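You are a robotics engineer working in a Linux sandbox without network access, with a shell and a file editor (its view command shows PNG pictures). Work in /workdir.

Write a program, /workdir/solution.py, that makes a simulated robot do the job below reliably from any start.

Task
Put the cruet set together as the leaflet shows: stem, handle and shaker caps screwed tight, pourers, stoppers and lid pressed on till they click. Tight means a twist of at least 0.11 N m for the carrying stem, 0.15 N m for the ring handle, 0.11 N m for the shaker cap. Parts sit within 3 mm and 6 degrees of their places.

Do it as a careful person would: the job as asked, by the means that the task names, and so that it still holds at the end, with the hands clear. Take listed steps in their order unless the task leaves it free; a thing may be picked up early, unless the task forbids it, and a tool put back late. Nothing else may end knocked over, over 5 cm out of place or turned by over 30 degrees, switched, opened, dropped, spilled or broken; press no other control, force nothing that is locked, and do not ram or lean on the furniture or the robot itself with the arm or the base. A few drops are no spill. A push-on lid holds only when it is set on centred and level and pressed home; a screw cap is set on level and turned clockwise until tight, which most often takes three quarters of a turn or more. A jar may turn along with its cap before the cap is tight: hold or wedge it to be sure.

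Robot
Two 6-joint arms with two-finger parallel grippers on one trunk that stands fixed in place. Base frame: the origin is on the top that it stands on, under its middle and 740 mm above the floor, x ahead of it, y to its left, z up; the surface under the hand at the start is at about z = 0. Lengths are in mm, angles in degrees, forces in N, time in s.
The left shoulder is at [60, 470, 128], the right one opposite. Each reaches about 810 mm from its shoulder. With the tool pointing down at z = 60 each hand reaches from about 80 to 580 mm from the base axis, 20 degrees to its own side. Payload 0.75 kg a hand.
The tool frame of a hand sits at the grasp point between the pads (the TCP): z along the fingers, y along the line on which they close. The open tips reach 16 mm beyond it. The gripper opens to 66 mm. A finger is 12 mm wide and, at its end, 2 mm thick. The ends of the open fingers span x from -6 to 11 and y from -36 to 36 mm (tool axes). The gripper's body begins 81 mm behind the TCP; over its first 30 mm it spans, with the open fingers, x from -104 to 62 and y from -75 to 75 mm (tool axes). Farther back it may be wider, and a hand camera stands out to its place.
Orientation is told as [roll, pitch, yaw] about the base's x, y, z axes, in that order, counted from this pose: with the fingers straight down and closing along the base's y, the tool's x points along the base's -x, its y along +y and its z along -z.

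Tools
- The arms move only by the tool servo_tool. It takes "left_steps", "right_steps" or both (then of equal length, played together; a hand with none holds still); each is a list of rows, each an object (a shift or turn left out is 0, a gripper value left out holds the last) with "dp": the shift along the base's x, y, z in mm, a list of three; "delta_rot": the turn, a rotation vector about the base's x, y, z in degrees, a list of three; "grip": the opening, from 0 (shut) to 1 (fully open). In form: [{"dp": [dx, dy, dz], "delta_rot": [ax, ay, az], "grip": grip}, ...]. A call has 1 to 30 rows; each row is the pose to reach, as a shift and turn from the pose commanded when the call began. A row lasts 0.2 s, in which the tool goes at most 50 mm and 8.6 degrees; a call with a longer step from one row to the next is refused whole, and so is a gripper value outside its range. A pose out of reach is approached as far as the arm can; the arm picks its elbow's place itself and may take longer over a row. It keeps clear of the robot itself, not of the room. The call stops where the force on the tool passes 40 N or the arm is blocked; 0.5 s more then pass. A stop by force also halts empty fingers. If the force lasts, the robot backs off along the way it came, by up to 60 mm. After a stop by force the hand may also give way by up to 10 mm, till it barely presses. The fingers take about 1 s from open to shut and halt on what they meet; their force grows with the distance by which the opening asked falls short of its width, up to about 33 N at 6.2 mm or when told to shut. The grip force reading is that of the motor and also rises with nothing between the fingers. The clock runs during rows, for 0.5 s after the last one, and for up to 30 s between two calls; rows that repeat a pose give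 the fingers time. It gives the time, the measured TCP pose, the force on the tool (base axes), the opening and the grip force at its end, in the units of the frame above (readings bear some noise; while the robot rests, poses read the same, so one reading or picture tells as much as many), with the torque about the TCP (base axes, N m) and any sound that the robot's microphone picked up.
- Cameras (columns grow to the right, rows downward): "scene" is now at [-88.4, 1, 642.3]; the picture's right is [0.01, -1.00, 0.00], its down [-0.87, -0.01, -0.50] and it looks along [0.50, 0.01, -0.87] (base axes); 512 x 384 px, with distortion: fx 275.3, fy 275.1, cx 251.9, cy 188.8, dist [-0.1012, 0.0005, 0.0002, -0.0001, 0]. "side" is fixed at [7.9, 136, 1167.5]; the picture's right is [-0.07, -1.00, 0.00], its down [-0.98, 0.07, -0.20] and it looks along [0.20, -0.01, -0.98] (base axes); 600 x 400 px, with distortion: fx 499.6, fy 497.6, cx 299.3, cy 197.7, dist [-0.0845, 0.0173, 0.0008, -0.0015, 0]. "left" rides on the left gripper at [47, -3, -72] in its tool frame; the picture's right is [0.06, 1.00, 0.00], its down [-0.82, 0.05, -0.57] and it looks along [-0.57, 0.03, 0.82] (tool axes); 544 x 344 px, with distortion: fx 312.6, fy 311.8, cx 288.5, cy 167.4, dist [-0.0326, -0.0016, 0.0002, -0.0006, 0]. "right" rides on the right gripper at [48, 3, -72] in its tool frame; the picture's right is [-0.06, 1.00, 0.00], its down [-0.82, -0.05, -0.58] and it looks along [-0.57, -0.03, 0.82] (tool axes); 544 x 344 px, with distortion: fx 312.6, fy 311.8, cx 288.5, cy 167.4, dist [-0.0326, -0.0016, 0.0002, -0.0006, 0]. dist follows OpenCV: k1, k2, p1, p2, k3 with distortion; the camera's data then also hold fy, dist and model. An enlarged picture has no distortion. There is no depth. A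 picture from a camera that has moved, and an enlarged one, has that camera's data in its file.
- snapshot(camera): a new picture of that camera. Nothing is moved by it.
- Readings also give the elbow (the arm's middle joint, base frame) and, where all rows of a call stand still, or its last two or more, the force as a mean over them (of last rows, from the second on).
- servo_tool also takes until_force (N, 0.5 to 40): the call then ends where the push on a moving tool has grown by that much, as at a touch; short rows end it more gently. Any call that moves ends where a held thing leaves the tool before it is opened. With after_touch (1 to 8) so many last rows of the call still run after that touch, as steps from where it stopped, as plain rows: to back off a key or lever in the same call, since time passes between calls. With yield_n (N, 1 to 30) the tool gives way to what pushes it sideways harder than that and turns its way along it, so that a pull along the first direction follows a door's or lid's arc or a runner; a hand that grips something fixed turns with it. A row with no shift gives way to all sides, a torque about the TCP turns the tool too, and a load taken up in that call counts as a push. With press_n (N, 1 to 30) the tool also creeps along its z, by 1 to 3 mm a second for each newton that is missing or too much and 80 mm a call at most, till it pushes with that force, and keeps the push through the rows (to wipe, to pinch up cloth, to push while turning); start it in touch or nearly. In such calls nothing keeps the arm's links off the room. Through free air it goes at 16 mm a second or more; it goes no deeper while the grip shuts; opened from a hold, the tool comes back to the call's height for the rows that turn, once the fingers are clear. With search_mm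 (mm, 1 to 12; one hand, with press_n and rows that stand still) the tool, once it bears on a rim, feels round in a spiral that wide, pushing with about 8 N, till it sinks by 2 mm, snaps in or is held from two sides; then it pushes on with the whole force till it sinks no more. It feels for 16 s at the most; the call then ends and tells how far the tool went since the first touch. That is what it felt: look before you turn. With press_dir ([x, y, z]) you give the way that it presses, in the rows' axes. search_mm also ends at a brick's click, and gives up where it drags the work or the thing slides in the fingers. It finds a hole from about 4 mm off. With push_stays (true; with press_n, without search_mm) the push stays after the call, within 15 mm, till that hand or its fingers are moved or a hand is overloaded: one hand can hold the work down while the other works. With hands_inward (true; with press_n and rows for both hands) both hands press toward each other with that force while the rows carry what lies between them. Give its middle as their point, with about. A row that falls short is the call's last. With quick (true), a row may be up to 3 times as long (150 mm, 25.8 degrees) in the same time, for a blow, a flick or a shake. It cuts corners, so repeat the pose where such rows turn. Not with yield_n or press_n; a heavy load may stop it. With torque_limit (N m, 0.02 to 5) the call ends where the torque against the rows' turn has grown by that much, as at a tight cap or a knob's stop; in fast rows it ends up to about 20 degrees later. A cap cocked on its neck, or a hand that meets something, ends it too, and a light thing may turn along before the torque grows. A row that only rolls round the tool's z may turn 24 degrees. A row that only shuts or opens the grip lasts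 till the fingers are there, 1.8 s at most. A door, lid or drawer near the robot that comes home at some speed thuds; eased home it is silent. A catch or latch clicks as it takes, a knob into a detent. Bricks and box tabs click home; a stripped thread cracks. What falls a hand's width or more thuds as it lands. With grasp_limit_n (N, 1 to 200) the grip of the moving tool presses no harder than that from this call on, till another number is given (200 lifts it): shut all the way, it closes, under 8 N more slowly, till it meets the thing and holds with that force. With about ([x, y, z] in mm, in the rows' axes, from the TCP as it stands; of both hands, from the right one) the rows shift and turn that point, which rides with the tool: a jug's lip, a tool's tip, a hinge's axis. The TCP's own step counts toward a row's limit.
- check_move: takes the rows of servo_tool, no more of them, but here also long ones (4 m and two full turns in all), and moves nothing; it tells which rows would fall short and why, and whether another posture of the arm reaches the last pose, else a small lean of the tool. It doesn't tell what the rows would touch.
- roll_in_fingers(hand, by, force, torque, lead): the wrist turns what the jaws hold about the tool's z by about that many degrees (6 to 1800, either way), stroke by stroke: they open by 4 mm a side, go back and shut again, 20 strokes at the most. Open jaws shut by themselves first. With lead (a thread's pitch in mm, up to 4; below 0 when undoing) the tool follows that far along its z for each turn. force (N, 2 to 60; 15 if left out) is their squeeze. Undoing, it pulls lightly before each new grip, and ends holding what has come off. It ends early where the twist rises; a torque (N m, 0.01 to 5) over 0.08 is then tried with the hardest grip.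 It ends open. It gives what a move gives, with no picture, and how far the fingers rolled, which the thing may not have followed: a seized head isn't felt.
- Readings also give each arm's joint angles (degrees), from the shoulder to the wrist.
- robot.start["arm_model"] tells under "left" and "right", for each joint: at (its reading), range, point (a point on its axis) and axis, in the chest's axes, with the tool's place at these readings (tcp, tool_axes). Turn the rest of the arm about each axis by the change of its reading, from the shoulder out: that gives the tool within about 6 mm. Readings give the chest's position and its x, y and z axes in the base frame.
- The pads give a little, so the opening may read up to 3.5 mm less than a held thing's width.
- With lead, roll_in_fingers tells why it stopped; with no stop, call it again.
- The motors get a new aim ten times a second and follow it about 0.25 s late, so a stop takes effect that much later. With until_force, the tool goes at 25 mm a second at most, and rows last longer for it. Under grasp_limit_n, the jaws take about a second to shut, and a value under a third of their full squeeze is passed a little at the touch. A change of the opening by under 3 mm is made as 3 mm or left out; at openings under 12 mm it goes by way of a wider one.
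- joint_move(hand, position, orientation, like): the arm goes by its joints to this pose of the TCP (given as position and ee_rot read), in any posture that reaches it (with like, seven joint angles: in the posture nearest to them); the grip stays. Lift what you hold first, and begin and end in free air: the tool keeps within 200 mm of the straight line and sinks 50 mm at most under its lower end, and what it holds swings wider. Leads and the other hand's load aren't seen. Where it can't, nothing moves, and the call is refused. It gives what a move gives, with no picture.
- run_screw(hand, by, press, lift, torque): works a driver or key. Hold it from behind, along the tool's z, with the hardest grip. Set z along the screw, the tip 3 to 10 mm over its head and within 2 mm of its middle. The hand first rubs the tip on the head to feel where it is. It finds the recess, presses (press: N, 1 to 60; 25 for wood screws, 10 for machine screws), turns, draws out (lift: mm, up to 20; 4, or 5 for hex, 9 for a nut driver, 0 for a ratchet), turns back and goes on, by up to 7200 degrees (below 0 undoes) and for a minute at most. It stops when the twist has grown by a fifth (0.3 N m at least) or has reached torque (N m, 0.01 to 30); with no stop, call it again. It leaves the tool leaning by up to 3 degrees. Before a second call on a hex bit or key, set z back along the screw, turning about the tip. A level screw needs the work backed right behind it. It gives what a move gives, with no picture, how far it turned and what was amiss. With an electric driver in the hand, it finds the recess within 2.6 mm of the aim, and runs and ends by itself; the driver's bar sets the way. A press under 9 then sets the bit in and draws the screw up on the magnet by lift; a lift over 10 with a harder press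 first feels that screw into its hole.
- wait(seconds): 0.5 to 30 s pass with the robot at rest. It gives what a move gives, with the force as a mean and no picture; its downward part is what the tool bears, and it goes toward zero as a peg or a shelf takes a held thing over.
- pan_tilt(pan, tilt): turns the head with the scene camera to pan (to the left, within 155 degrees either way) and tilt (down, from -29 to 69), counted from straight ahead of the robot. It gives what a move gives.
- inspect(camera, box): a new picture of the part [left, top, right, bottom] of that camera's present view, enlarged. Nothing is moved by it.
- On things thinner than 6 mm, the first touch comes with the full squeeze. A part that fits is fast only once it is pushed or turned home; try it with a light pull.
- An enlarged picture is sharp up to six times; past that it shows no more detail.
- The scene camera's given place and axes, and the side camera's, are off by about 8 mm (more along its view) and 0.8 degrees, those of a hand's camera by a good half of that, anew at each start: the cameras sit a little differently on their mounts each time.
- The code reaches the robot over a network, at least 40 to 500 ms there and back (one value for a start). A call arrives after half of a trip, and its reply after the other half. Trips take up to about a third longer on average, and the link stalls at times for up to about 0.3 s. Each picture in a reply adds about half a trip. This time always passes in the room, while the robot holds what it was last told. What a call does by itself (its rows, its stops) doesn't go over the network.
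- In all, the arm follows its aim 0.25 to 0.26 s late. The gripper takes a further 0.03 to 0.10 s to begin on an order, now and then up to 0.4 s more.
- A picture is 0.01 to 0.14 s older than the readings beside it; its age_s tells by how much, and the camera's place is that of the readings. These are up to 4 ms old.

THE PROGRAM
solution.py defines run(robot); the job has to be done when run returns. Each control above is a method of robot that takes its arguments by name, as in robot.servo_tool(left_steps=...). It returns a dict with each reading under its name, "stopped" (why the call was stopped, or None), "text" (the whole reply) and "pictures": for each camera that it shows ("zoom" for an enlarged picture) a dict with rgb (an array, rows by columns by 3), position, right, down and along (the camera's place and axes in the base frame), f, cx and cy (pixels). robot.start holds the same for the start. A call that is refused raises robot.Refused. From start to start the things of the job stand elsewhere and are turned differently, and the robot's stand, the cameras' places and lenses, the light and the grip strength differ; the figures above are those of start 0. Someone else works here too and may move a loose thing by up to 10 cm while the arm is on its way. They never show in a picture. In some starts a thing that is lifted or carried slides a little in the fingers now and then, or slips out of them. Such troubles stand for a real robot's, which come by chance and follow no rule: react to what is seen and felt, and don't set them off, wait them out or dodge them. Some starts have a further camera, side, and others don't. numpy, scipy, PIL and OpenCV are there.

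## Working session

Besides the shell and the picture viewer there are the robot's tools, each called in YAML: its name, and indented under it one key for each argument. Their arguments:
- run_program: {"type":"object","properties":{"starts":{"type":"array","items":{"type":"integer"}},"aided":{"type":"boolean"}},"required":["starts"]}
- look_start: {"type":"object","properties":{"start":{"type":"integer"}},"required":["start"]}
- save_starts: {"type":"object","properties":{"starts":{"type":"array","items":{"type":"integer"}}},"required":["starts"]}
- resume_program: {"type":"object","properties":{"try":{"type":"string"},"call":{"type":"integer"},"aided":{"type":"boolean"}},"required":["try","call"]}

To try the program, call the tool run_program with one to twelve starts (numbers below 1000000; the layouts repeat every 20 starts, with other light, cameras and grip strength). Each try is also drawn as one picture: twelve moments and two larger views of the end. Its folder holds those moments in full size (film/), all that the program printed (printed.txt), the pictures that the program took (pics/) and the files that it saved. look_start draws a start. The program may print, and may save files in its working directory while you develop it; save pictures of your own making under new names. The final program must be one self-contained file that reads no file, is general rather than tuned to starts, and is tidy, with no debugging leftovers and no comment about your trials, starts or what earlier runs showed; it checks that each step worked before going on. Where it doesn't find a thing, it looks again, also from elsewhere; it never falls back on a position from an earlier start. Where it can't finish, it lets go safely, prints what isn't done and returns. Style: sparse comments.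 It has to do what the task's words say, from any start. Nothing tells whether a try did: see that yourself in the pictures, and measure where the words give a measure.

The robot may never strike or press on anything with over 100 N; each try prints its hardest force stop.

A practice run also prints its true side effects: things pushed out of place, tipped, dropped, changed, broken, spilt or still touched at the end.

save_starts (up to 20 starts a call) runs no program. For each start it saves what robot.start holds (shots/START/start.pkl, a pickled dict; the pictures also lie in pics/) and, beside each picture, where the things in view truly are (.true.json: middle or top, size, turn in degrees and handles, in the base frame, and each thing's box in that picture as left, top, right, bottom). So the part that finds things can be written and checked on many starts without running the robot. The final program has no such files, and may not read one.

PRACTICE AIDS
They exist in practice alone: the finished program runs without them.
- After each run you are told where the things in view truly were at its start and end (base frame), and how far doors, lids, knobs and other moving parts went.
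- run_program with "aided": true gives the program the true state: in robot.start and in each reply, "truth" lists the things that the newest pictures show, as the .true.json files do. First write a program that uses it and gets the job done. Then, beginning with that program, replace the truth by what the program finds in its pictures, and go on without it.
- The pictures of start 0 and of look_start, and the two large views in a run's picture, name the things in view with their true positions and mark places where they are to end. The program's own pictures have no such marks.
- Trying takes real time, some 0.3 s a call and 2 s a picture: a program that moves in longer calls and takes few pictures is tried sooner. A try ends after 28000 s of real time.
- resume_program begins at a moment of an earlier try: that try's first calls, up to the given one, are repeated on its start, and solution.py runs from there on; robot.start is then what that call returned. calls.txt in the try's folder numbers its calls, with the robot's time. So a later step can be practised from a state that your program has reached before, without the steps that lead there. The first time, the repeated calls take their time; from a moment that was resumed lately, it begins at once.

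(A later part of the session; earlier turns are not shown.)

```bash
cd /workdir && cat src/kin.py mock.py dev.py build.py; python3 showfit.py 020_start153 tmp/a.png 3 0.8 53 54 55 020_start155:45 48 23 020_start142:231 232 233
```

```text
"""Puts the cruet set together with two arms, a head camera and the two hand cameras.

Lengths are in mm and angles in degrees. Poses are 4 x 4 frames in the base frame.
"""
import itertools

import cv2
import numpy as np
from scipy import ndimage, optimize
from scipy.spatial.transform import Rotation

# ---------------------------------------------------------------- frames and kinematics

X, Y, Z = np.eye(3)
DOWN = np.diag([-1.0, 1.0, -1.0])
SIDE = {'left': 1.0, 'right': -1.0}
UPPER, FORE, WRIST, ELBOW_SET = 305.94, 300.0, 199.7, 11.31
JOINT_RANGE = np.array([[-166, -95, 28.5, -166, 18, -166], [166, 66, 160, 166, 119, 166]])


def unit(v):
    return np.asarray(v, float) / max(np.linalg.norm(v), 1e-9)


def turn(vec):
    """Rotation matrix of a rotation vector in degrees."""
    return cv2.Rodrigues(np.radians(np.asarray(vec, float)))[0]


def turn_of(R):
    return Rotation.from_matrix(R[:3, :3]).as_rotvec(degrees=True)


def frame(p=(0, 0, 0), R=np.eye(3)):
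    T = np.eye(4)
    T[:3, :3], T[:3, 3] = R, p
    return T


def inv(T):
    return frame(-T[:3, :3].T @ T[:3, 3], T[:3, :3].T)


def apply(T, pts):
    return np.asarray(pts, float) @ T[:3, :3].T + T[:3, 3]


def wrap(a, period=360.0):
    return (a + period / 2) % period - period / 2


def angle(a, b):
    return float(np.degrees(np.arctan2(np.linalg.norm(np.cross(a, b)), np.dot(a, b))))


def bearing(v):
    return float(np.degrees(np.arctan2(v[1], v[0])))


def shifted(T, d):
    return frame(T[:3, 3] + d, T[:3, :3])


def spun(T, degrees, centre):
    """The frame turned about the vertical through a point."""
    R = turn(degrees * Z)
    return frame(centre + R @ (T[:3, 3] - centre), R @ T[:3, :3])


def standing(p, yaw=0.0):
    return frame(p, turn(yaw * Z))


def step_pose(T, x):
    return frame(T[:3, 3] + x[:3], turn(x[3:]) @ T[:3, :3])


def pose_gap(T, U):
    return np.r_[T[:3, 3] - U[:3, 3], turn_of(T[:3, :3] @ U[:3, :3].T)]


def state_of(T):
    """A tool frame as position, yaw, bank of the closing axis and lean about that axis."""
    return np.r_[T[:3, 3], Rotation.from_matrix(T[:3, :3] @ DOWN).as_euler('ZXY', degrees=True)]


def frame_of(state):
    return frame(state[:3], turn(state[3] * Z) @ turn(state[4] * X) @ turn(state[5] * Y) @ DOWN)


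def shoulder(hand):
    return np.array([60.0, 470.0 * SIDE[hand], 128.0])


def links(hand, q):
    """Elbow, wrist and tool frame for the six joint angles."""
    s = SIDE[hand]
    R = turn(-s * q[0] * Z)
    elbow = shoulder(hand) + R @ turn((q[1] + ELBOW_SET) * Y) @ (UPPER * Z)
    R = R @ turn((q[1] + q[2] - 90) * Y)
    wrist = elbow + FORE * R[:, 0]
    R = R @ turn(-s * q[3] * X) @ turn(q[4] * Y) @ turn(-s * q[5] * X)
    return elbow, wrist, frame(wrist + WRIST * R[:, 0], np.column_stack([-R[:, 2], R[:, 1], R[:, 0]]))


def fk(hand, q):
    return links(hand, q)[2]


def span(hand, T):
    """From the shoulder to the wrist."""
    return T[:3, 3] - WRIST * T[:3, 2] - shoulder(hand)


def ik(hand, T):
    """Joint angles for a tool frame, with the elbow up and the wrist bent forward."""
    s, w = SIDE[hand], span(hand, T)
    r, d = np.hypot(w[0], w[1]), min(max(np.linalg.norm(w), 20), UPPER + FORE - 0.01)
    q0 = -s * bearing(w)
    lean = np.degrees(np.arctan2(r, w[2]) - np.arccos((UPPER ** 2 + d * d - FORE ** 2) / (2 * UPPER * d)))
    bend = 180 - np.degrees(np.arccos((UPPER ** 2 + FORE ** 2 - d * d) / (2 * UPPER * FORE)))
    M = (turn(-s * q0 * Z) @ turn((lean + bend - 90) * Y)).T @ np.column_stack([T[:3, 2], T[:3, 1], -T[:3, 0]])
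    q3, q5 = -s * bearing([-M[2, 0], M[1, 0]]), -s * bearing([M[0, 2], M[0, 1]])
    q4 = bearing([M[0, 0], np.hypot(M[1, 0], M[2, 0])])
    return np.array([q0, lean - ELBOW_SET, bend + ELBOW_SET, q3, q4, q5])


def strain(hand, T):
    """How awkward a tool frame is for the arm; infinite where it is out of reach."""
    q, d = ik(hand, T), np.linalg.norm(span(hand, T))
    if np.any(q != np.clip(q, *JOINT_RANGE)):
        return np.inf
    over = np.array([(d - 550) / 30, (40 - q[4]) / 15, (q[4] - 105) / 12, (abs(q[3]) - 90) / 50,
                     (abs(q[5]) - 110) / 50, (q[2] - 140) / 15])
    return float(np.sum(np.maximum(over, 0) ** 2))


def read_pose(reply, hand):
    R = Rotation.from_euler('xyz', reply[hand + '_ee_rot'], degrees=True).as_matrix()
    return frame(reply[hand + '_position'], R @ DOWN)


def camera_frame(picture):
    u, _, vt = np.linalg.svd(np.column_stack([picture['right'], picture['down'], picture['along']]))
    return frame(picture['position'], u @ vt)
"""Kinematic stand-in for the robot: tests planning and flow without pictures."""
import pickle, json, numpy as np, os, time, traceback
from dev import truth
def make(G, s, seed=None):
    globals().update({k: v for k, v in G.items() if not k.startswith('_') and k not in ('truth',)})
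    rng = np.random.default_rng(seed or 0)
    class R:
        class Refused(Exception): pass
        def __init__(r):
            r.start = pickle.load(open(f'/workdir/shots/{s}/start.pkl', 'rb'))
            r.T = {h: read_pose(r.start, h) for h in SIDE}; r.w = {h: 66. for h in SIDE}; r.t = 0; r.calls = 0; r.pics = 0
            r.C = {h: inv(r.T[h]) @ camera_frame(r.start['pictures'][h]) for h in SIDE}; r.want = 20; r.job = None; r.part = None
        def reply(r):
            d = {'stopped': None, 'text': 'heard: snap' if r.part and not r.job.arms[0].load and not r.job.arms[1].load and min(r.w.values()) < 14 else '', 't': round(r.t, 1)}
            tw = 0.5 if r.part and r.part.kind in THREADS and r.part.turned > THREADS[r.part.kind][0] else 0.1
            for h in SIDE:
                d.update({h + '_position': r.T[h][:3, 3].round(2).tolist(), h + '_ee_rot': Rotation.from_matrix(r.T[h][:3, :3] @ DOWN).as_euler('xyz', degrees=True).round(2).tolist(),
                          h + '_width': r.w[h], h + '_contact_force': [0, 0, 0], h + '_torque': [0, 0, tw], h + '_grip_force': 0, h + '_joint angles': [0] * 7})
            return d
        def pan_tilt(r, **kw): return r.reply()
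        def servo_tool(r, **kw):
            r.calls += 1
            for h in SIDE:
                rows = kw.get(h + '_steps')
                if not rows: continue
                assert len(rows) <= 30
                T0 = prev = r.T[h]; w0 = r.w[h]
                for row in rows:
                    T = step_pose(T0, np.r_[row.get('dp', [0, 0, 0]), row.get('delta_rot', [0, 0, 0])])
                    assert np.linalg.norm(T[:3, 3] - prev[:3, 3]) < 50 and np.linalg.norm(turn_of(T @ inv(prev))) < 8.6, 'row too long'
                    prev = T; r.t += .2
                    if 'grip' in row: r.w[h] = row['grip'] * 66 if row['grip'] else r.want * (len(rows) > 1)
                r.T[h] = prev; r.t += .5
            return r.reply()
        def joint_move(r, hand, position, orientation, like):
            r.T[hand] = frame(position, Rotation.from_euler('xyz', orientation, degrees=True).as_matrix() @ DOWN); r.t += 1
            return r.reply()
        def inspect(r, camera, box):
            r.pics += 1
            p = dict(r.start['pictures'][camera])
            if camera in SIDE:
                C = r.T[camera] @ r.C[camera]; p.update(position=C[:3, 3], right=C[:3, 0], down=C[:3, 1], along=C[:3, 2])
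            return {'pictures': {'zoom': p}, 'stopped': None, 'text': ''}
    G['refine'] = lambda views, shapes, guess, prior, others=(), search=0., start=None: G['Fit'](guess, 1., 200, np.eye(6) * 10)
    G['Arm'].SAG = np.zeros(6); G['Arm'].GIVE = np.zeros(6)
    robot = R(); grip = G.setdefault('_grip', Job.grip); mount = G.setdefault('_mount', Job.mount)
    def wrapped(job, arm, part, width):
        robot.want = width - 1.5; return grip(job, arm, part, width)
    Job.grip = wrapped
    def mounted(job, part):
        robot.part = part; return mount(job, part)
    Job.mount = mounted
    Job.overview = lambda job: (job.park(*job.arms), setattr(robot, 'pics', robot.pics + 6))
    Job.survey = lambda job, view: None
    def prepare(job):
        robot.job = job; job.overview()
        names = {'carrying stem': 'stem', 'toothpick pot': 'pot', 'toothpick lid': 'lid', 'ring handle': 'ring'}; lying = []
        for t in truth(s):
            c = np.array(t['centre'], float); n = names.get(t['name'], t['name'])
            if n == 'cruet block': job.block.pose = standing([*c[:2], 0], t['yaw'] if seed is None else rng.uniform(0, 360))
            if n == 'shaker cap': n = 'salt cap' if c[1] > 0 else 'pepper cap'
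            if n in job.parts:
                p = job.parts[n]; p.pose = standing([*c[:2], 5 if p.kind in POURERS else 4], t['yaw'])
                if t['tilt'] > 20: lying.append(p)
        for k, (names, d) in enumerate(((('stem', 'pot', 'salt shaker', 'oil cruet'), (1.5, 4.5)), (('ring', 'lid', 'pepper shaker', 'vinegar cruet'), (2, -3)))):
            c = np.mean([job.parts[n].pose[:2, 3] for n in names], axis=0) + d
            job.trays[k].pose = standing([*c, 0], bearing(job.parts[names[2]].pose[:, 0]) + 90)
            job.cups[k].pose = job.trays[k].pose @ frame([-5, 60 - 120 * k, 4])
        for p in lying:
            spot = np.r_[p.pose[:2, 3], 4]; room = job.room(p, *job.trays, *[q for q in lying if q.upright])
            room.prisms = room.prisms[room.prisms[:, 6] > 0]
            opts = [shifted(T, spot) for T in stances(p.kind, True)[1:]]
            p.pose = max(opts, key=lambda T: min(room.clearance(apply(T, p.kind.points)), 1) + rng.uniform(0, .5))
        job.calibrate()
    Job.prepare = prepare
    return robot
def load(path='/workdir/solution.py'):
    G = {}
    os.makedirs('/workdir/tmp/mock', exist_ok=True); os.chdir('/workdir/tmp/mock')
    exec(compile(open(path).read(), path, 'exec'), G)
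    return G
def trial(s, seed=None, show=3.5):
    G = load(); r = make(G, s, seed); lines = []; G['log'] = lambda *a: lines.append(a); G['checkpoint'] = lambda *a: 0; G['print'] = lambda *a: 0
    t0 = time.process_time()
    try: G['run'](r)
    except Exception: print(traceback.format_exc()[-900:])
    out = []
    for a in lines:
        if a[0] == 'CHOOSE' and sum(a[4:7]) > show: out.append(f'{a[1]}({a[2][0]},{a[3]:.0f}) {a[4]:.0f}+{a[5]:.0f}+{a[6]:.0f}')
        if a[0] == 'SCREW' and (a[4] or a[2] > 7): out.append(f'SCREW {a[1]} {a[2]} {a[3][0]} lean {a[4]} {[int(h - l) for h, l in a[5]]}')
        if a[0] == 'PRESS' and a[2] > show: out.append(f'PRESS {a[1]} {a[2]} {a[4][2]:.0f}')
        if a[0] == 'SETBACK': out.append(f'!!{a[1]}')
    print(s, seed, f't={r.t:.0f} calls={r.calls} pics={r.pics} cpu={time.process_time() - t0:.0f}', '; '.join(out), flush=True)
import pickle, json, os, sys
from mont import mont
def load_src(*names):
    code=''.join(open(f'/workdir/src/{n}.py').read() for n in names)
    g={}
    exec(compile(code,'src','exec'),g)
    return g
import cv2, numpy as np
np.set_printoptions(precision=2,suppress=True,linewidth=200)
def ld(path):
    L=pickle.load(open(path,'rb'))
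    for p in L:
        if 'rgb' in p: p['rgb']=cv2.imdecode(p['rgb'],1)
    return L
def camframe(p):
    T=np.eye(4); R=np.column_stack([p['right'],p['down'],p['along']]); u,_,vt=np.linalg.svd(R); T[:3,:3]=u@vt; T[:3,3]=p['position']; return T
def draw(view,items,scale=1,others=(),img=None):
    im=cv2.resize(view.rgb[...,::-1],None,fx=scale,fy=scale,interpolation=cv2.INTER_CUBIC).copy() if img is None else img
    for shapes,T,col in items:
        P,uv,n=view.edges(shapes,T,others)
        for u in uv:
            cv2.circle(im,tuple(np.round(((u+0.5)*scale-0.5)*16).astype(int)),14,col,-1,cv2.LINE_AA,4)
    return im
def truth(s):
    T={}
    for cam in ('scene','side','left','right'):
        f=f'/workdir/shots/{s}/pics/000_{cam}.true.json'
        if os.path.exists(f):
            for t in json.load(open(f))['things']:
                if 'size' in t: T[(t['name'],str(t['centre']))]=t
    return list(T.values())
import sys,re
mods=['kin','fit','model','arm','plan','see','job']
code=''.join(open(f'/workdir/src/{m}.py').read() for m in mods)
if len(sys.argv)==1:
    code=''.join(l for l in code.splitlines(True) if not re.match(r'\s*log\(',l) and not l.rstrip().endswith('# dev'))
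for extra in sys.argv[1:]: code+=open(extra).read()
compile(code,'solution.py','exec')
open('/workdir/solution.py','w').write(code)
print(len(code.split('\n')),'lines')
```

View /workdir/tmp/a.png

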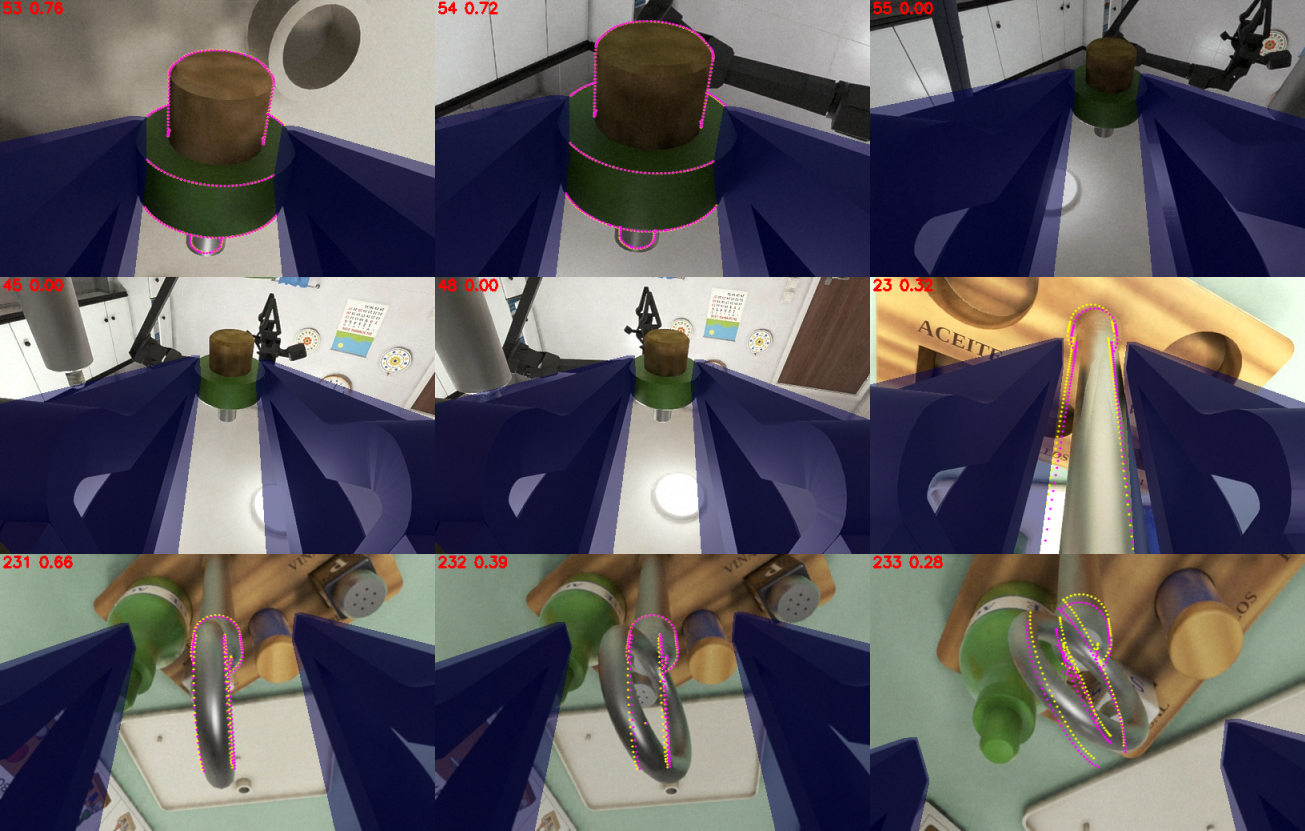

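```bash
cd /workdir && grep -l search_mm exp/* ; grep -n "search_mm" exp/*.py | head; ls runs; grep -n -E "CHOOSE|above|peck|seated|placed|SETBACK" runs/020_start140/trace.txt | cut -c1-170 | head -90
```

```text
exp/e6.py
exp/e6.py:15:    arm.send([{}]*5,press_n=8,press_dir=[0,0,-1],search_mm=4); say()
002_start0
003_start0
004_start0
004_start1
005_start0
005_start1
005_start2
006_start0
007_start0
008_start0
009_start0
010_start0
011_start0
012_start0
013_start0
014_start0
015_start0
015_start21
016_start0
017_start0
018_start103
018_start20
018_start41
018_start43
018_start63
019_start120
019_start121
019_start122
019_start124
019_start125
019_start126
019_start127
019_start128
019_start129
019_start130
019_start131
019_start132
020_start140
020_start142
020_start153
020_start155
91:CHOOSE stem left -5 0.2 0.0 0.5 [377.1 142.2  68.4  -0.1   0.   -5. ] [253.1 -26.7  99.5 -71.2   0.   -5. ]
112:   above 0 [-0.  0.] [ 0.4 -0.  15.5]
114:   peck 0 [ 0.8 -0.5  7.3] mouth 11.0 across [ 0.9  0.3 -0. ]
116:   seated stem pecks 1 [0.7 0.1 3.3] [-0.  0.  1.]
120:   placed stem 0.69 [-0.4  0.1  4.1] <stem 256,-24 z39-169 y-158 t0 err [-3.6 -2.9  0.3]> <block 259,-60 z0-46 y5 t0 err [-3.6 -2.7  0. ]>
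242:CHOOSE oil cruet left 15 1.0 0.0 1.2 [356.2 254.6  57.6  79.1   0.   15. ] [172.9 -48.4  66.6 128.5   0.   15. ]
264:   above 0 [ 0. -0.] [-0.4  0.1 26.8]
266:   peck 0 [ 1.  -1.7 17.9] mouth 22.0 across [-0.8 -0.6 -0. ]
268:   seated oil cruet pecks 1 [ 1.1 -1.5  1.1] [-0.  0.  1.]
272:   placed oil cruet 0.6 [-0.6  0.2  1.9] <oil cruet 177,-53 z13-118 y-37 t0 err [-2.6 -0.4  1.2]> <block 246,-76 z0-46 y11 t0 err [-2.5 -1.4  0. ]>
283:CHOOSE vinegar cruet right 10 0.4 0.0 0.0 [ 369.6 -329.7   53.9   93.6   -0.    10. ] [301.1 -33.5  63.  -34.3   0.   10. ]
306:   above 0 [-0.  0.] [-0.6  0.2 24.5]
308:   peck 0 [ 0.1  1.  17.1] mouth 22.0 across [0.6 0.8 0. ]
310:   seated vinegar cruet pecks 1 [-0.1  0.8  1.1] [-0. -0.  1.]
314:   placed vinegar cruet 0.63 [0.1 0.5 0.6] <vinegar cruet 302,-28 z13-105 y151 t0 err [-3.6 -2.1  1.1]> <block 246,-76 z0-46 y11 t0 err [-3.2 -1.4  0. ]>
325:CHOOSE oil pourer left -5 0.2 0.0 0.9 [275.6 263.1  34.5  30.    0.   -5. ] [174.3 -55.2 136.5 -81.6   0.   -5. ]
345:   above 0 [-0.  0.] [ 0.7  0.  16.3]
347:   peck 0 [ 0.8 -0.6  8.2] mouth 12.0 across [ 0.9  0.4 -0. ]
349:   seated oil pourer pecks 1 [0.4 0.2 0. ] [0. 0. 1.]
353:   placed oil pourer 0.48 [ 0.2 -1.2 -0.4] <oil pourer 177,-53 z107-144 y180 t0 err [-3.6 -2.4 -0. ]> <oil cruet 177,-53 z13-118 y-38 t0 err [-3.8 -1.1 -0.5]>
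389:CHOOSE vinegar pourer right -69 6.0 1.1 0.1 [ 269.2 -324.4   28.1 -123.3   -9.    21.2] [303.9 -40.8 116.8 121.9   0.  -69. ]
412:   above 0 [ 0. -0.] [-0.2 -0.4 15. ]
414:   peck 0 [0.7 0.9 7.6] mouth 12.0 across [-0.8 -0.5 -0. ]
416:   seated vinegar pourer pecks 1 [1.1 0.7 0.7] [-0. -0.  1.]
420:   placed vinegar pourer 0.7 [-0.6  0.8  0.9] <vinegar pourer 301,-28 z94-131 y-52 t0 err [-4.8 -1.7  1.3]> <vinegar cruet 302,-28 z13-105 y151 t0 err [-5.3 -2.4  0. 
459:CHOOSE oil stopper left -10 0.7 0.0 0.1 [273.3 205.4  28.3  -0.    0.  -10. ] [174.1 -54.2 153.8 -81.5   0.  -10. ]
482:   above 0 [-0.  0.] [-0.7  0.8 20.1]
484:   peck 0 [-0.6 -0.2 13.2] mouth 13.900000000000002 across [ 0.9  0.4 -0. ]
491:   above 1 [ 0.5 -0.4] [ 0.6 -1.2 19.6]
493:   peck 1 [ 1.  -3.1 13.6] mouth 13.900000000000002 across [ 0.9  0.4 -0. ]
500:   above 2 [-0.6 -0.2] [-0.2 -0.5 17.4]
502:   peck 2 [ 0.1 -2.6 13.8] mouth 13.900000000000002 across [ 0.9  0.4 -0. ]
511:   above 3 [0.3 1. ] [ 1.6  1.1 19.1]
513:   peck 3 [ 0.6  0.1 13.4] mouth 13.900000000000002 across [ 0.9  0.4 -0. ]
521:   above 4 [ 0.4 -1.4] [ 0.3 -1.4 18.2]
523:   peck 4 [ 0.5 -2.9 13.5] mouth 13.900000000000002 across [ 0.9  0.4 -0. ]
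531:   above 5 [-1.1  1.1] [-0.6  0.6 17.9]
533:   peck 5 [-0.6  0.7 13.2] mouth 13.900000000000002 across [ 0.9  0.4 -0. ]
540:   above 6 [ 1.2 -0. ] [ 0.7 -0.3 18.1]
542:   peck 6 [ 1.4 -1.3 12.3] mouth 13.900000000000002 across [ 0.9  0.4 -0. ]
547:   above 7 [-0.6 -1.3] [-0.8 -0.8 16.3]
549:   peck 7 [-0.6 -3.1 13.7] mouth 13.900000000000002 across [ 0.9  0.4 -0. ]
557:   above 8 [-0.4  2. ] [ 0.4  2.3 16.8]
559:   peck 8 [ 0.5  1.2 13.5] mouth 13.900000000000002 across [ 0.9  0.4 -0. ]
568:   above 9 [ 1.3 -1.7] [ 0.2 -1.9 15.5]
570:   peck 9 [-0.4 -2.7 13.4] mouth 13.900000000000002 across [ 0.9  0.4 -0. ]
574:   above 10 [-1.6  0.4] [-1.   0.4 17. ]
576:   peck 10 [-1.1  0.1 13.6] mouth 13.900000000000002 across [ 0.9  0.4 -0. ]
581:   above 11 [1.  1.3] [ 0.6  1.7 18.6]
583:   peck 11 [ 0.7  0.6 13.8] mouth 13.900000000000002 across [ 0.9  0.4 -0. ]
585:SETBACK the oil stopper does not go into its place
606:   above 0 [-0.  0.] [ 0.1 -0.2 17.7]
608:   peck 0 [ 0.5 -0.7 12.6] mouth 13.900000000000002 across [ 0.6  0.8 -0. ]
615:   above 1 [ 0.6 -0.1] [ 1.1 -0.5 18.5]
617:   peck 1 [ 1.1 -0.   2.3] mouth 13.900000000000002 across [ 0.6  0.8 -0. ]
619:   seated oil stopper pecks 2 [ 1.3 -1.   0.3] [-0.  0.  1.]
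623:   placed oil stopper 0.62 [ 0.  -0.6  0.5] <oil stopper 177,-54 z130-152 y-119 t0 err [-3.5 -1.6  0.7]> <oil pourer 177,-53 z106-143 y180 t0 err [-3.6 -1.9 -0.4]>
654:CHOOSE vinegar stopper right 69 0.0 1.6 0.0 [ 314.1 -309.7   23.9  -61.9    0.   -20.9] [303.3 -42.4 131.3 -64.3   0.   69. ]
674:   above 0 [-0.  0.] [ 0.1  0.2 16.8]
676:   peck 0 [-0.2  0.3  7.5] mouth 13.900000000000002 across [0.9 0.4 0. ]
678:   seated vinegar stopper pecks 1 [0.5 1.6 0.7] [ 0. -0.  1.]
682:   placed vinegar stopper 0.61 [ 0.3 -0.3  0.5] <vinegar stopper 301,-29 z117-139 y-55 t0 err [-3.4 -1.9  1.2]> <vinegar pourer 301,-29 z93-130 y-52 t0 err [-3.8 -1.7
719:SETBACK neither arm can bring the salt shaker to its place
729:SETBACK neither arm can bring the salt shaker to its place
738:SETBACK neither arm can bring the salt shaker to its place
747:SETBACK neither arm can bring the salt shaker to its place
756:SETBACK neither arm can bring the salt shaker to its place
765:SETBACK neither arm can bring the salt shaker to its place
774:SETBACK neither arm can bring the salt shaker to its place
```

```bash
cd /workdir && cat exp/e6.py; grep -rn "search" runs/0*/calls.txt | cut -c1-200 | head; sed -n 470,530p runs/020_start140/trace.txt | cut -c1-260
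```

```text
def run(robot):
    robot = SPY[0] = Spy(robot)
    S=pickle.load(open('/workdir/runs/007_start0/state.pkl','rb'))
    job=Job(robot)
    for a,s in zip(job.arms,S): a.offsets,a.mount,a.nominal,a.in_hand=s
    job.block.pose,put=S[2:]; arm=job.arms[0]; part=arm.load=job.parts['stem']; arm.note(robot.start)
    def say(): log('   part',part.pose[:3,3],part.pose[:3,2],'goal',(put@arm.in_hand)[:3,3])
    say()
    arm.send([{}]*5,press_n=5,press_dir=[0,0,-1]); say()
    arm.send([{}]*5,press_n=5,press_dir=[0,0,-1]); say()
    job.examine_load(arm); say()
    cam=camera_frame(robot.r.snapshot(camera='scene')['pictures']['scene'])
    shot=lambda: robot.inspect(camera='scene',box=[215,150,300,214])
    shot()
    arm.send([{}]*5,press_n=8,press_dir=[0,0,-1],search_mm=4); say()
    shot()
    for k in range(2):
        c=part.pose[:3,3]; T=arm.pose
        arm.play([spun(T,-4*i,c) for i in range(1,19)],press_n=5,press_dir=[0,0,-1],torque_limit=0.15); say()
    shot()
    job.examine_load(arm); say()
   fit 53 STOPPER call 339 share 0.80 n 95 moved [-0.3  0.1  1.   0.6 -2.7 -0.1] at [273.8 204.    4.8]
#340 t=592.5 servo_tool left n=7 [[0.4, 0.3, 30.1], [0.1, -0.1, 0.2]]  -> p=[273.9, 211.5, 46.6] r=[3.1, -10.0, -3.0] F=[0.0, 0.5, -5.1] M=[-0.05, -0.07, -0.01] w=14.8 g=32.1 
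   fit 54 STOPPER call 341 share 0.83 n 95 moved [-0.  0. -0.  0.  0. -0.] at [270.2 209.1  25.5]
#342 t=596.9 servo_tool left n=18 [[-97.6, -260.2, 137.6], [2.0, 2.7, -64.6]]  -> p=[182.2, -51.9, 185.1] r=[1.8, -6.6, -67.4] F=[-3.7, 14.6, -5.9] M=[-0.08, -0.04, 0.11] w=14.8 g=31.9 
   fit 55 STOPPER call 343 share 0.80 n 98 moved [-0.1  0.1  0.3 -0.2 -0.1 -0. ] at [175.3 -53.2 165.9]
   fit 56 OIL_POURER call 344 share 0.44 n 267 moved [-1.   0.2  0.9 -0.  -0.1 -0.2] at [173.1 -54.6 106.9]
#345 t=599.2 servo_tool left n=5 [[-0.9, -0.3, -19.3], [0.2, 0.1, -0.1]]  -> p=[182.3, -54.5, 167.9] r=[1.6, -6.8, -67.4] F=[1.2, -4.4, 3.7] M=[0.11, 0.0, 0.06] w=14.8 g=32.2 
#346 t=600.8 servo_tool left n=5 [[-3.1, 0.7, -0.2], [0.0, -0.0, -0.4]]  -> p=[179.8, -53.4, 162.3] r=[1.8, -6.2, -67.9] F=[1.5, -10.7, 2.7] M=[0.11, 0.07, -0.07] w=14.8 g=31.4 
#347 t=602.4 servo_tool left n=5 [[-0.7, -0.1, 3.8], [-0.4, -0.1, 0.1]]  -> p=[177.8, -54.0, 163.8] r=[1.8, -6.3, -67.8] F=[3.6, -12.1, 3.5] M=[0.13, 0.08, -0.07] w=14.8 g=32.3 
#348 t=604.1 servo_tool left n=5 [[0.6, 0.2, 2.4], [-0.3, -0.0, -0.0]]  -> p=[177.7, -54.6, 163.2] r=[1.7, -6.5, -67.9] F=[3.4, -16.7, 4.4] M=[0.12, -0.01, -0.08] w=14.8 g=31.6 
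#349 t=605.7 servo_tool left n=5 [[0.7, 0.6, 2.7], [-0.2, -0.0, 0.1]]  -> p=[177.8, -54.2, 164.8] r=[1.7, -6.5, -68.0] F=[4.5, -16.4, 2.2] M=[0.07, 0.0, -0.08] w=14.8 g=32.3 
#350 t=607.3 servo_tool left n=5 [[0.6, 0.3, 1.7], [-0.2, -0.0, 0.1]]  -> p=[178.2, -53.0, 169.9] r=[1.7, -6.8, -67.8] F=[3.4, -14.4, 3.1] M=[0.1, 0.02, -0.05] w=14.8 g=32.0 
   above 0 [-0.  0.] [-0.7  0.8 20.1]
#351 t=608.9 servo_tool left n=5 [[0.0, -0.3, -11.0], [0.0, -0.0, -0.1]]  -> p=[178.2, -53.7, 163.0] r=[1.6, -7.3, -67.9] F=[3.8, -13.0, 6.4] M=[0.16, 0.05, -0.03] w=14.8 g=32.5 
   peck 0 [-0.6 -0.2 13.2] mouth 13.900000000000002 across [ 0.9  0.4 -0. ]
#352 t=610.8 servo_tool left n=6 [[-0.1, 0.6, 19.0], [-0.0, 0.0, 0.1]]  -> p=[177.8, -51.0, 181.1] r=[1.7, -6.9, -67.8] F=[-2.1, 11.1, -5.4] M=[-0.05, -0.02, 0.04] w=14.8 g=32.4 
   fit 57 STOPPER call 353 share 0.76 n 97 moved [-0.   0.   0.1 -0.  -0.1 -0. ] at [170.7 -52.2 162.1]
#354 t=612.6 servo_tool left n=5 [[0.6, -0.6, -8.1], [0.0, 0.1, -0.1]]  -> p=[178.2, -53.4, 173.1] r=[1.6, -7.4, -67.8] F=[2.3, -8.8, 3.7] M=[0.09, 0.07, -0.11] w=14.8 g=31.6 
#355 t=614.2 servo_tool left n=5 [[1.1, -0.8, -4.9], [0.6, 0.2, 0.0]]  -> p=[178.3, -53.9, 174.0] r=[1.3, -7.2, -67.7] F=[-0.1, -3.1, 3.4] M=[0.11, -0.03, -0.01] w=14.8 g=31.9 
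#356 t=615.9 servo_tool left n=5 [[0.8, -0.2, -4.5], [0.4, -0.1, -0.0]]  -> p=[180.0, -53.4, 169.6] r=[1.7, -6.8, -67.6] F=[0.5, -4.7, 2.8] M=[0.06, 0.08, -0.02] w=14.8 g=31.6 
#357 t=617.6 servo_tool left n=5 [[-0.3, -0.5, -1.2], [0.0, 0.1, -0.1]]  -> p=[179.5, -54.8, 169.3] r=[1.4, -7.1, -67.8] F=[-0.3, -2.6, 4.0] M=[0.12, -0.02, 0.06] w=14.8 g=32.2 
   above 1 [ 0.5 -0.4] [ 0.6 -1.2 19.6]
#358 t=619.2 servo_tool left n=5 [[0.0, -0.1, -11.0], [0.0, -0.0, -0.1]]  -> p=[179.8, -56.4, 163.3] r=[1.3, -7.7, -67.9] F=[2.5, -8.5, 11.9] M=[0.18, 0.06, 0.01] w=14.8 g=32.5 
   peck 1 [ 1.  -3.1 13.6] mouth 13.900000000000002 across [ 0.9  0.4 -0. ]
#359 t=621.0 servo_tool left n=6 [[-0.0, 0.2, 19.0], [-0.0, 0.0, 0.1]]  -> p=[178.7, -51.8, 173.4] r=[1.5, -6.6, -67.8] F=[-3.5, 14.6, -4.8] M=[-0.09, -0.05, 0.1] w=14.8 g=32.1 
   fit 58 STOPPER call 360 share 0.76 n 97 moved [ 0.  -0.1 -0.2  0.1  0.1  0. ] at [171.9 -53.1 154. ]
#361 t=622.8 servo_tool left n=5 [[-1.2, 0.2, -7.8], [-0.1, -0.1, -0.1]]  -> p=[180.1, -53.7, 166.5] r=[1.6, -7.0, -67.7] F=[1.9, -5.5, 3.7] M=[0.08, 0.08, -0.08] w=14.8 g=31.8 
#362 t=624.6 servo_tool left n=5 [[-1.7, -0.1, 1.2], [0.1, -0.0, -0.1]]  -> p=[179.2, -53.3, 169.8] r=[1.5, -6.9, -67.6] F=[-0.3, -0.3, 2.3] M=[0.03, 0.11, 0.01] w=14.8 g=32.2 
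#363 t=626.2 servo_tool left n=5 [[-0.7, -0.4, -1.4], [0.0, -0.1, -0.1]]  -> p=[178.8, -53.9, 170.0] r=[1.7, -7.0, -67.8] F=[0.1, 0.2, 2.1] M=[0.1, -0.03, 0.07] w=14.8 g=32.7 
#364 t=627.9 servo_tool left n=5 [[-0.4, 0.0, -1.3], [0.0, 0.0, -0.0]]  -> p=[178.6, -54.1, 167.3] r=[1.6, -6.9, -67.8] F=[0.8, -2.4, 2.7] M=[0.13, -0.02, 0.03] w=14.8 g=31.6 
   above 2 [-0.6 -0.2] [-0.2 -0.5 17.4]
#365 t=629.5 servo_tool left n=5 [[-0.0, -0.1, -11.0], [0.0, -0.0, -0.1]]  -> p=[178.8, -55.9, 163.7] r=[1.5, -7.9, -67.9] F=[2.7, -8.2, 11.5] M=[0.15, 0.02, 0.06] w=14.8 g=32.0 
   peck 2 [ 0.1 -2.6 13.8] mouth 13.900000000000002 across [ 0.9  0.4 -0. ]
#366 t=631.4 servo_tool left n=6 [[0.0, 0.1, 19.0], [-0.0, 0.0, 0.2]]  -> p=[177.7, -52.0, 172.6] r=[1.7, -6.5, -67.8] F=[-2.4, 15.3, -4.7] M=[-0.06, -0.02, 0.08] w=14.8 g=32.0 
   fit 59 STOPPER call 367 share 0.73 n 97 moved [ 0.  0.  0.  0. -0. -0.] at [170.7 -53.4 153.2]
#368 t=633.2 servo_tool left n=5 [[0.9, 1.1, -8.0], [-0.0, 0.0, -0.1]]  -> p=[177.6, -53.4, 166.5] r=[1.6, -6.7, -67.9] F=[1.3, -4.9, 2.7] M=[0.14, -0.04, 0.06] w=14.8 g=31.5 
#369 t=634.8 servo_tool left n=5 [[1.3, 0.7, 1.2], [-0.1, -0.1, 0.1]]  -> p=[178.3, -53.6, 165.1] r=[1.7, -6.8, -68.0] F=[1.4, -7.5, 3.6] M=[0.12, 0.05, -0.02] w=14.8 g=32.2 
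#370 t=636.4 servo_tool left n=5 [[0.5, 0.7, 1.9], [-0.1, 0.0, 0.1]]  -> p=[178.1, -53.5, 166.8] r=[1.7, -6.8, -68.0] F=[2.7, -5.6, 3.3] M=[0.08, 0.06, 0.0] w=14.8 g=32.3 
#371 t=638.0 servo_tool left n=5 [[0.6, 0.5, 0.6], [-0.1, 0.0, 0.1]]  -> p=[180.2, -52.1, 165.5] r=[1.6, -6.5, -67.7] F=[2.0, -8.7, 2.6] M=[0.09, 0.08, -0.1] w=14.8 g=32.5 
#372 t=639.7 servo_tool left n=5 [[-0.7, -0.3, 1.4], [-0.2, -0.1, -0.1]]  -> p=[180.5, -52.3, 163.4] r=[1.6, -6.6, -67.6] F=[2.5, -13.6, 4.0] M=[0.1, 0.06, -0.07] w=14.8 g=32.2 
#373 t=641.3 servo_tool left n=5 [[-0.9, -0.1, 2.7], [-0.2, -0.1, -0.1]]  -> p=[180.5, -52.5, 169.0] r=[1.5, -6.8, -67.6] F=[3.0, -10.9, 3.8] M=[0.11, 0.09, 0.01] w=14.8 g=31.4 
   above 3 [0.3 1. ] [ 1.6  1.1 19.1]
#374 t=642.9 servo_tool left n=5 [[-0.8, -0.3, -11.7], [-0.0, -0.1, -0.2]]  -> p=[179.4, -53.3, 163.3] r=[1.5, -7.5, -67.8] F=[2.3, -9.2, 7.9] M=[0.08, 0.11, 0.01] w=14.8 g=31.8 
   peck 3 [ 0.6  0.1 13.4] mouth 13.900000000000002 across [ 0.9  0.4 -0. ]
#375 t=645.4 servo_tool left n=9 [[-0.1, 0.6, 31.0], [-0.0, 0.0, 0.3]]  -> p=[177.5, -50.0, 191.0] r=[1.7, -7.0, -67.8] F=[-1.4, 10.2, -3.3] M=[0.02, 0.07, 0.02] w=14.8 g=32.0 
   fit 60 STOPPER call 376 share 0.79 n 98 moved [-0.   0.   0.1 -0.1 -0.   0. ] at [171.  -51.1 171.9]
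   fit 61 OIL_POURER call 377 share 0.46 n 221 moved [ 0.4 -0.2  0.8 -0.3 -0.   0.6] at [173.5 -54.8 106.8]
#378 t=647.4 servo_tool left n=5 [[0.6, -3.0, -20.2], [0.2, 0.0, -0.1]]  -> p=[178.3, -54.6, 173.8] r=[1.6, -7.5, -68.0] F=[0.5, -3.2, 2.3] M=[0.13, -0.04, 0.1] w=14.8 g=31.6 
#379 t=649.1 servo_tool left n=5 [[1.2, -0.7, -5.6], [0.6, 0.2, 0.2]]  -> p=[179.3, -55.0, 170.1] r=[1.7, -7.2, -67.9] F=[1.0, -2.0, 4.4] M=[0.11, 0.07, -0.08] w=14.8 g=32.2 
#380 t=650.7 servo_tool left n=5 [[0.3, -0.2, -1.8], [0.3, 0.1, 0.1]]  -> p=[178.5, -55.7, 167.3] r=[1.6, -6.6, -67.8] F=[0.6, -3.5, 3.0] M=[0.13, -0.04, -0.04] w=14.8 g=32.4 
#381 t=652.3 servo_tool left n=5 [[0.7, 0.3, 0.2], [-0.1, -0.1, 0.0]]  -> p=[179.5, -55.3, 167.9] r=[1.8, -6.6, -67.8] F=[-0.4, -0.3, 2.0] M=[0.09, 0.07, -0.04] w=14.8 g=32.4 
   above 4 [ 0.4 -1.4] [ 0.3 -1.4 18.2]
#382 t=654.0 servo_tool left n=5 [[0.0, -0.1, -11.0], [0.0, -0.0, -0.1]]  -> p=[179.6, -56.5, 163.2] r=[1.8, -7.4, -67.9] F=[2.0, -8.2, 11.7] M=[0.15, 0.11, -0.09] w=14.8 g=32.4 
   peck 4 [ 0.5 -2.9 13.5] mouth 13.900000000000002 across [ 0.9  0.4 -0. ]
#383 t=655.8 servo_tool left n=6 [[-0.0, 0.2, 19.0], [-0.0, 0.0, 0.2]]  -> p=[178.9, -52.6, 171.7] r=[2.0, -6.0, -67.7] F=[-2.6, 15.3, -5.3] M=[-0.12, -0.02, -0.01] w=14.8 g=31.8 
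   fit 62 STOPPER call 384 share 0.72 n 96 moved [ 0.1 -0.  -0.  -0.1 -0.2 -0. ] at [172.  -53.9 152.6]
#385 t=657.6 servo_tool left n=5 [[-1.5, 2.4, -8.0], [0.1, 0.2, -0.1]]  -> p=[178.2, -53.9, 163.2] r=[1.7, -6.1, -67.8] F=[1.7, -9.0, 4.8] M=[0.13, 0.03, -0.06] w=14.8 g=32.0 
#386 t=659.2 servo_tool left n=5 [[-0.0, 1.1, 3.9], [-0.5, -0.0, -0.0]]  -> p=[178.0, -52.8, 163.0] r=[1.7, -6.1, -67.8] F=[4.3, -14.2, 5.0] M=[0.1, 0.02, -0.01] w=14.8 g=32.3 
#387 t=660.8 servo_tool left n=5 [[0.1, 0.1, 3.2], [-0.4, -0.0, -0.0]]  -> p=[178.0, -52.4, 163.1] r=[1.7, -6.1, -67.8] F=[2.8, -14.7, 3.3] M=[0.12, 0.03, -0.02] w=14.8 g=31.7 
#388 t=662.5 servo_tool left n=5 [[0.1, -0.1, 2.7], [-0.3, -0.0, -0.0]]  -> p=[178.0, -52.9, 164.7] r=[1.6, -6.4, -67.8] F=[2.9, -15.7, 3.8] M=[0.13, 0.01, -0.02] w=14.8 g=32.2 
#389 t=664.1 servo_tool left n=5 [[0.1, 0.1, 1.7], [-0.1, -0.0, 0.0]]  -> p=[178.6, -53.2, 167.6] r=[1.5, -6.7, -67.8] F=[2.6, -13.1, 2.9] M=[0.11, -0.02, -0.01] w=14.8 g=31.1 
```

```bash
cd /workdir && sed -n 585,623p runs/020_start140/trace.txt | grep -v "^#" | cut -c1-200; python3 showfit.py 020_start140 tmp/a.png 3 0.9 55 56 61 70 71 73
```

```text
SETBACK the oil stopper does not go into its place
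   survey block 0.85
   survey tray 0.95
   survey tray 0.91
   survey oilcr=0.79 oilpo=0.54 vincr=0.72 vinpo=0.82 vinst=0.84 potpo=0.65 pepsh=0.61 lidli=0.80 stest=0.63 rinri=0.83 salca=0.57 pepca=0.73 salsh=0.60
   survey cup 0.7 [-3.7 60.9  3.9]
   survey cup 0.79 [ -2.6 -62.6   4. ]
SURVEY call 438 t 731.4 cpu 1.8 unknown [] off [('vinegar stopper', '<vinegar stopper 322,-309 z2-22 y28 t90 err [-6.  -4.2 -0.2]>'), ('pepper shaker', '<pepper shaker 220,-367 z4-66 y-82 t0 err [-6.7
   fit 70 STOPPER call 439 share 0.76 n 95 moved [ 0.   0.   0.1  0.2 -0.1 -0. ] at [249.3 539.5 219.4]
   fit 71 STOPPER call 442 share 0.79 n 93 moved [ 0.   0.1 -0.1  0.1 -0.  -0. ] at [171.6 -57.2 157. ]
   fit 72 OIL_POURER call 443 share 0.45 n 203 moved [-0.7 -0.3  0.9 -0.3 -0.1  0.1] at [173.5 -55.1 106.9]
   above 0 [-0.  0.] [ 0.1 -0.2 17.7]
   peck 0 [ 0.5 -0.7 12.6] mouth 13.900000000000002 across [ 0.6  0.8 -0. ]
   fit 73 STOPPER call 451 share 0.76 n 93 moved [ 0.  -0.  -0.  -0.1 -0.   0. ] at [171.8 -52.2 157.9]
   above 1 [ 0.6 -0.1] [ 1.1 -0.5 18.5]
   peck 1 [ 1.1 -0.   2.3] mouth 13.900000000000002 across [ 0.6  0.8 -0. ]
   seated oil stopper pecks 2 [ 1.3 -1.   0.3] [-0.  0.  1.]
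   fit 74 STOPPER call 460 share 0.62 n 170 moved [ 0.  -0.6  1.1  0.3  0.2 -0.1] at [173.5 -55.5 130.7]
   placed oil stopper 0.62 [ 0.  -0.6  0.5] <oil stopper 177,-54 z130-152 y-119 t0 err [-3.5 -1.6  0.7]> <oil pourer 177,-53 z106-143 y180 t0 err [-3.6 -1.9 -0.4]>
```

View /workdir/tmp/a.png

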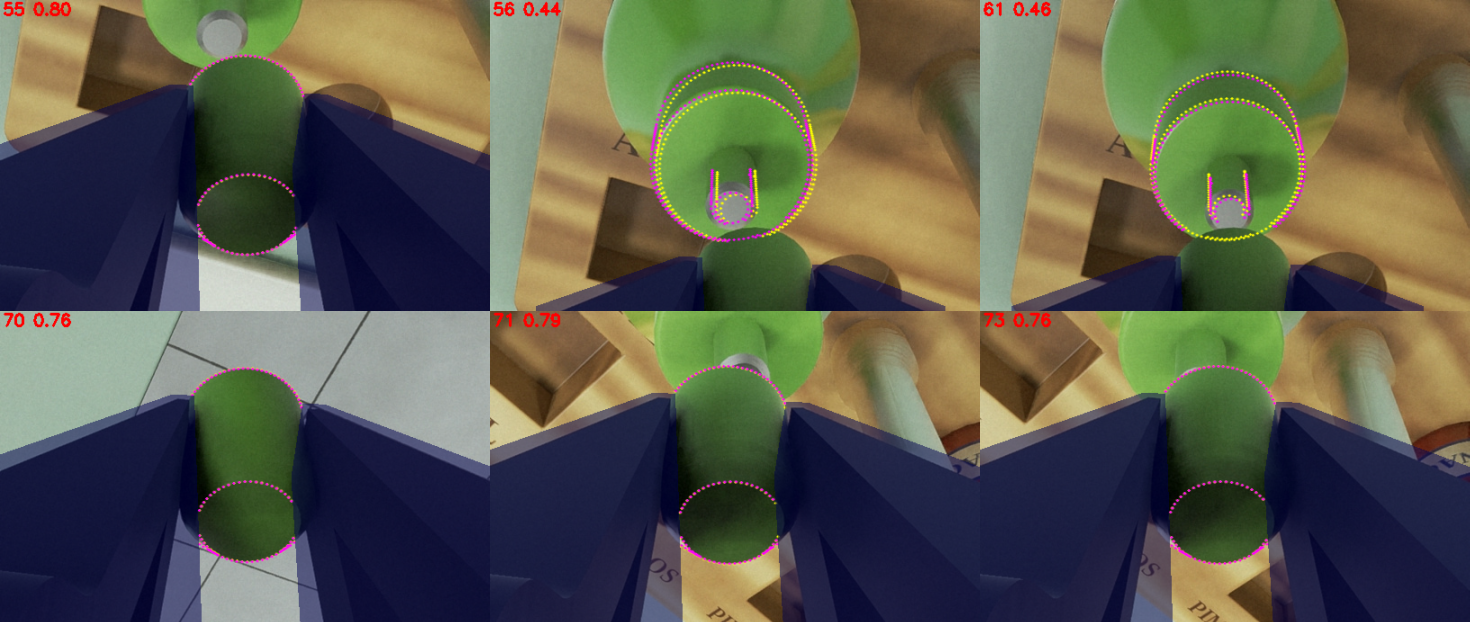

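```bash
cd /workdir && ls runs/020_start140 | head -30; sed -n 340,348p runs/020_start140/calls.txt | cut -c1-400; cat dimfit.py
```

```text
calls.txt
cp_oil_cruet.pkl
cp_oil_pourer.pkl
cp_oil_stopper.pkl
cp_salt_shaker.pkl
cp_stem.pkl
cp_vinegar_cruet.pkl
cp_vinegar_pourer.pkl
cp_vinegar_stopper.pkl
film
film.png
fits
lenses.pkl
pics
printed.txt
solution.py
trace.txt
340 592.5 s servo_tool
341 592.6 s inspect
342 596.9 s servo_tool
343 597.0 s inspect
344 597.2 s inspect
345 599.2 s servo_tool
346 600.8 s servo_tool
347 602.4 s servo_tool
348 604.1 s servo_tool
from dev import *
G=load_src('kin','fit'); globals().update(G)
from scipy.spatial import cKDTree
def dimfit(make, par, obs, free, iters=6, verbose=True, sig=2.0):
    """obs: list of dict(views=[(view,ctx)], T, guess, prior). make(par,ctx)->shapes"""
    par=dict(par); p0=np.array([par[k] for k in free],float)
    for it in range(iters):
        reach=[8,6,4,3,3,3,3,3,3,3][it]
        A=np.eye(len(free))/sig**2; b=-(np.array([par[k] for k in free])-p0)/sig**2
        store=[]; shares=[]
        for o in obs:
            T=o['T']; Jp=[];Jd=[];M=[];W=[]
            for v,ctx in o['views']:
                sh=make(par,ctx); P,uv,n=v.edges(sh,T,o.get('others',()),spacing=3)
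                if len(P)<5: continue
                off,tr=v.match(uv,n,reach)
                cols=[]
                for k in free:
                    q=dict(par); q[k]+=0.1
                    P2,uv2,n2=v.edges(make(q,ctx),T,spacing=1.0)
                    P1,uv1,n1=(store_dense if k!=free[0] else v.edges(sh,T,spacing=1.0)); store_dense=(P1,uv1,n1)
                    def dist(Pd,ud,nd):
                        d,i=cKDTree(Pd).query(P); s=np.sign((nd[i]*n).sum(1))
                        return s*((ud[i]-uv)*nd[i]).sum(1)*(d<1.5)
                    cols.append((dist(P2,uv2,n2)-dist(P1,uv1,n1))/0.1)
                Jd.append(np.array(cols).T); Jp.append((pixel_rates(v,T,P)*n[...,None]).sum(1)); M.append(off); W.append(tr/(1+(off/(0.3*reach))**2)**2*0.3)
                shares.append(np.mean(tr*np.exp(-0.5*(off/1.2)**2)))
            Jp,Jd,M,W=map(np.concatenate,(Jp,Jd,M,W))
            Hpp=Jp.T@(Jp*W[:,None])+o['prior']; Hpd=Jp.T@(Jd*W[:,None]); gp=Jp.T@(W*M)-o['prior']@pose_gap(T,o['guess'])
            K=np.linalg.solve(Hpp,Hpd)
            A+=Jd.T@(Jd*W[:,None])-Hpd.T@K; b+=Jd.T@(W*M)-K.T@gp
            store.append((Hpp,Hpd,gp))
        d=np.linalg.solve(A,b)
        for k,x in zip(free,d): par[k]+=x
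        for o,(Hpp,Hpd,gp) in zip(obs,store): o['T']=step_pose(o['T'],np.linalg.solve(Hpp,gp-Hpd@d))
    sd=np.sqrt(np.diag(np.linalg.inv(A)))
    if verbose: print('share %.2f'%np.mean(shares),' '.join(f'{k}={par[k]:.2f}({s:.2f})' for k,s in zip(free,sd)))
    return par
class Wires:
    def __init__(s,segs): s.segs=segs
    def inside(s,p,m): return np.zeros(p.shape[:-1],bool)
    def contour(s,eye,step): return join([line(np.array(a,float),np.array(b,float),step) for a,b in s.segs])
def nominal(L,h):
    C=np.mean([inv(read_pose(p['read'],h))@camframe(p) for p in L if p['cam']==h],0)
    u,_,vt=np.linalg.svd(C[:3,:3]); C[:3,:3]=u@vt; return C
```

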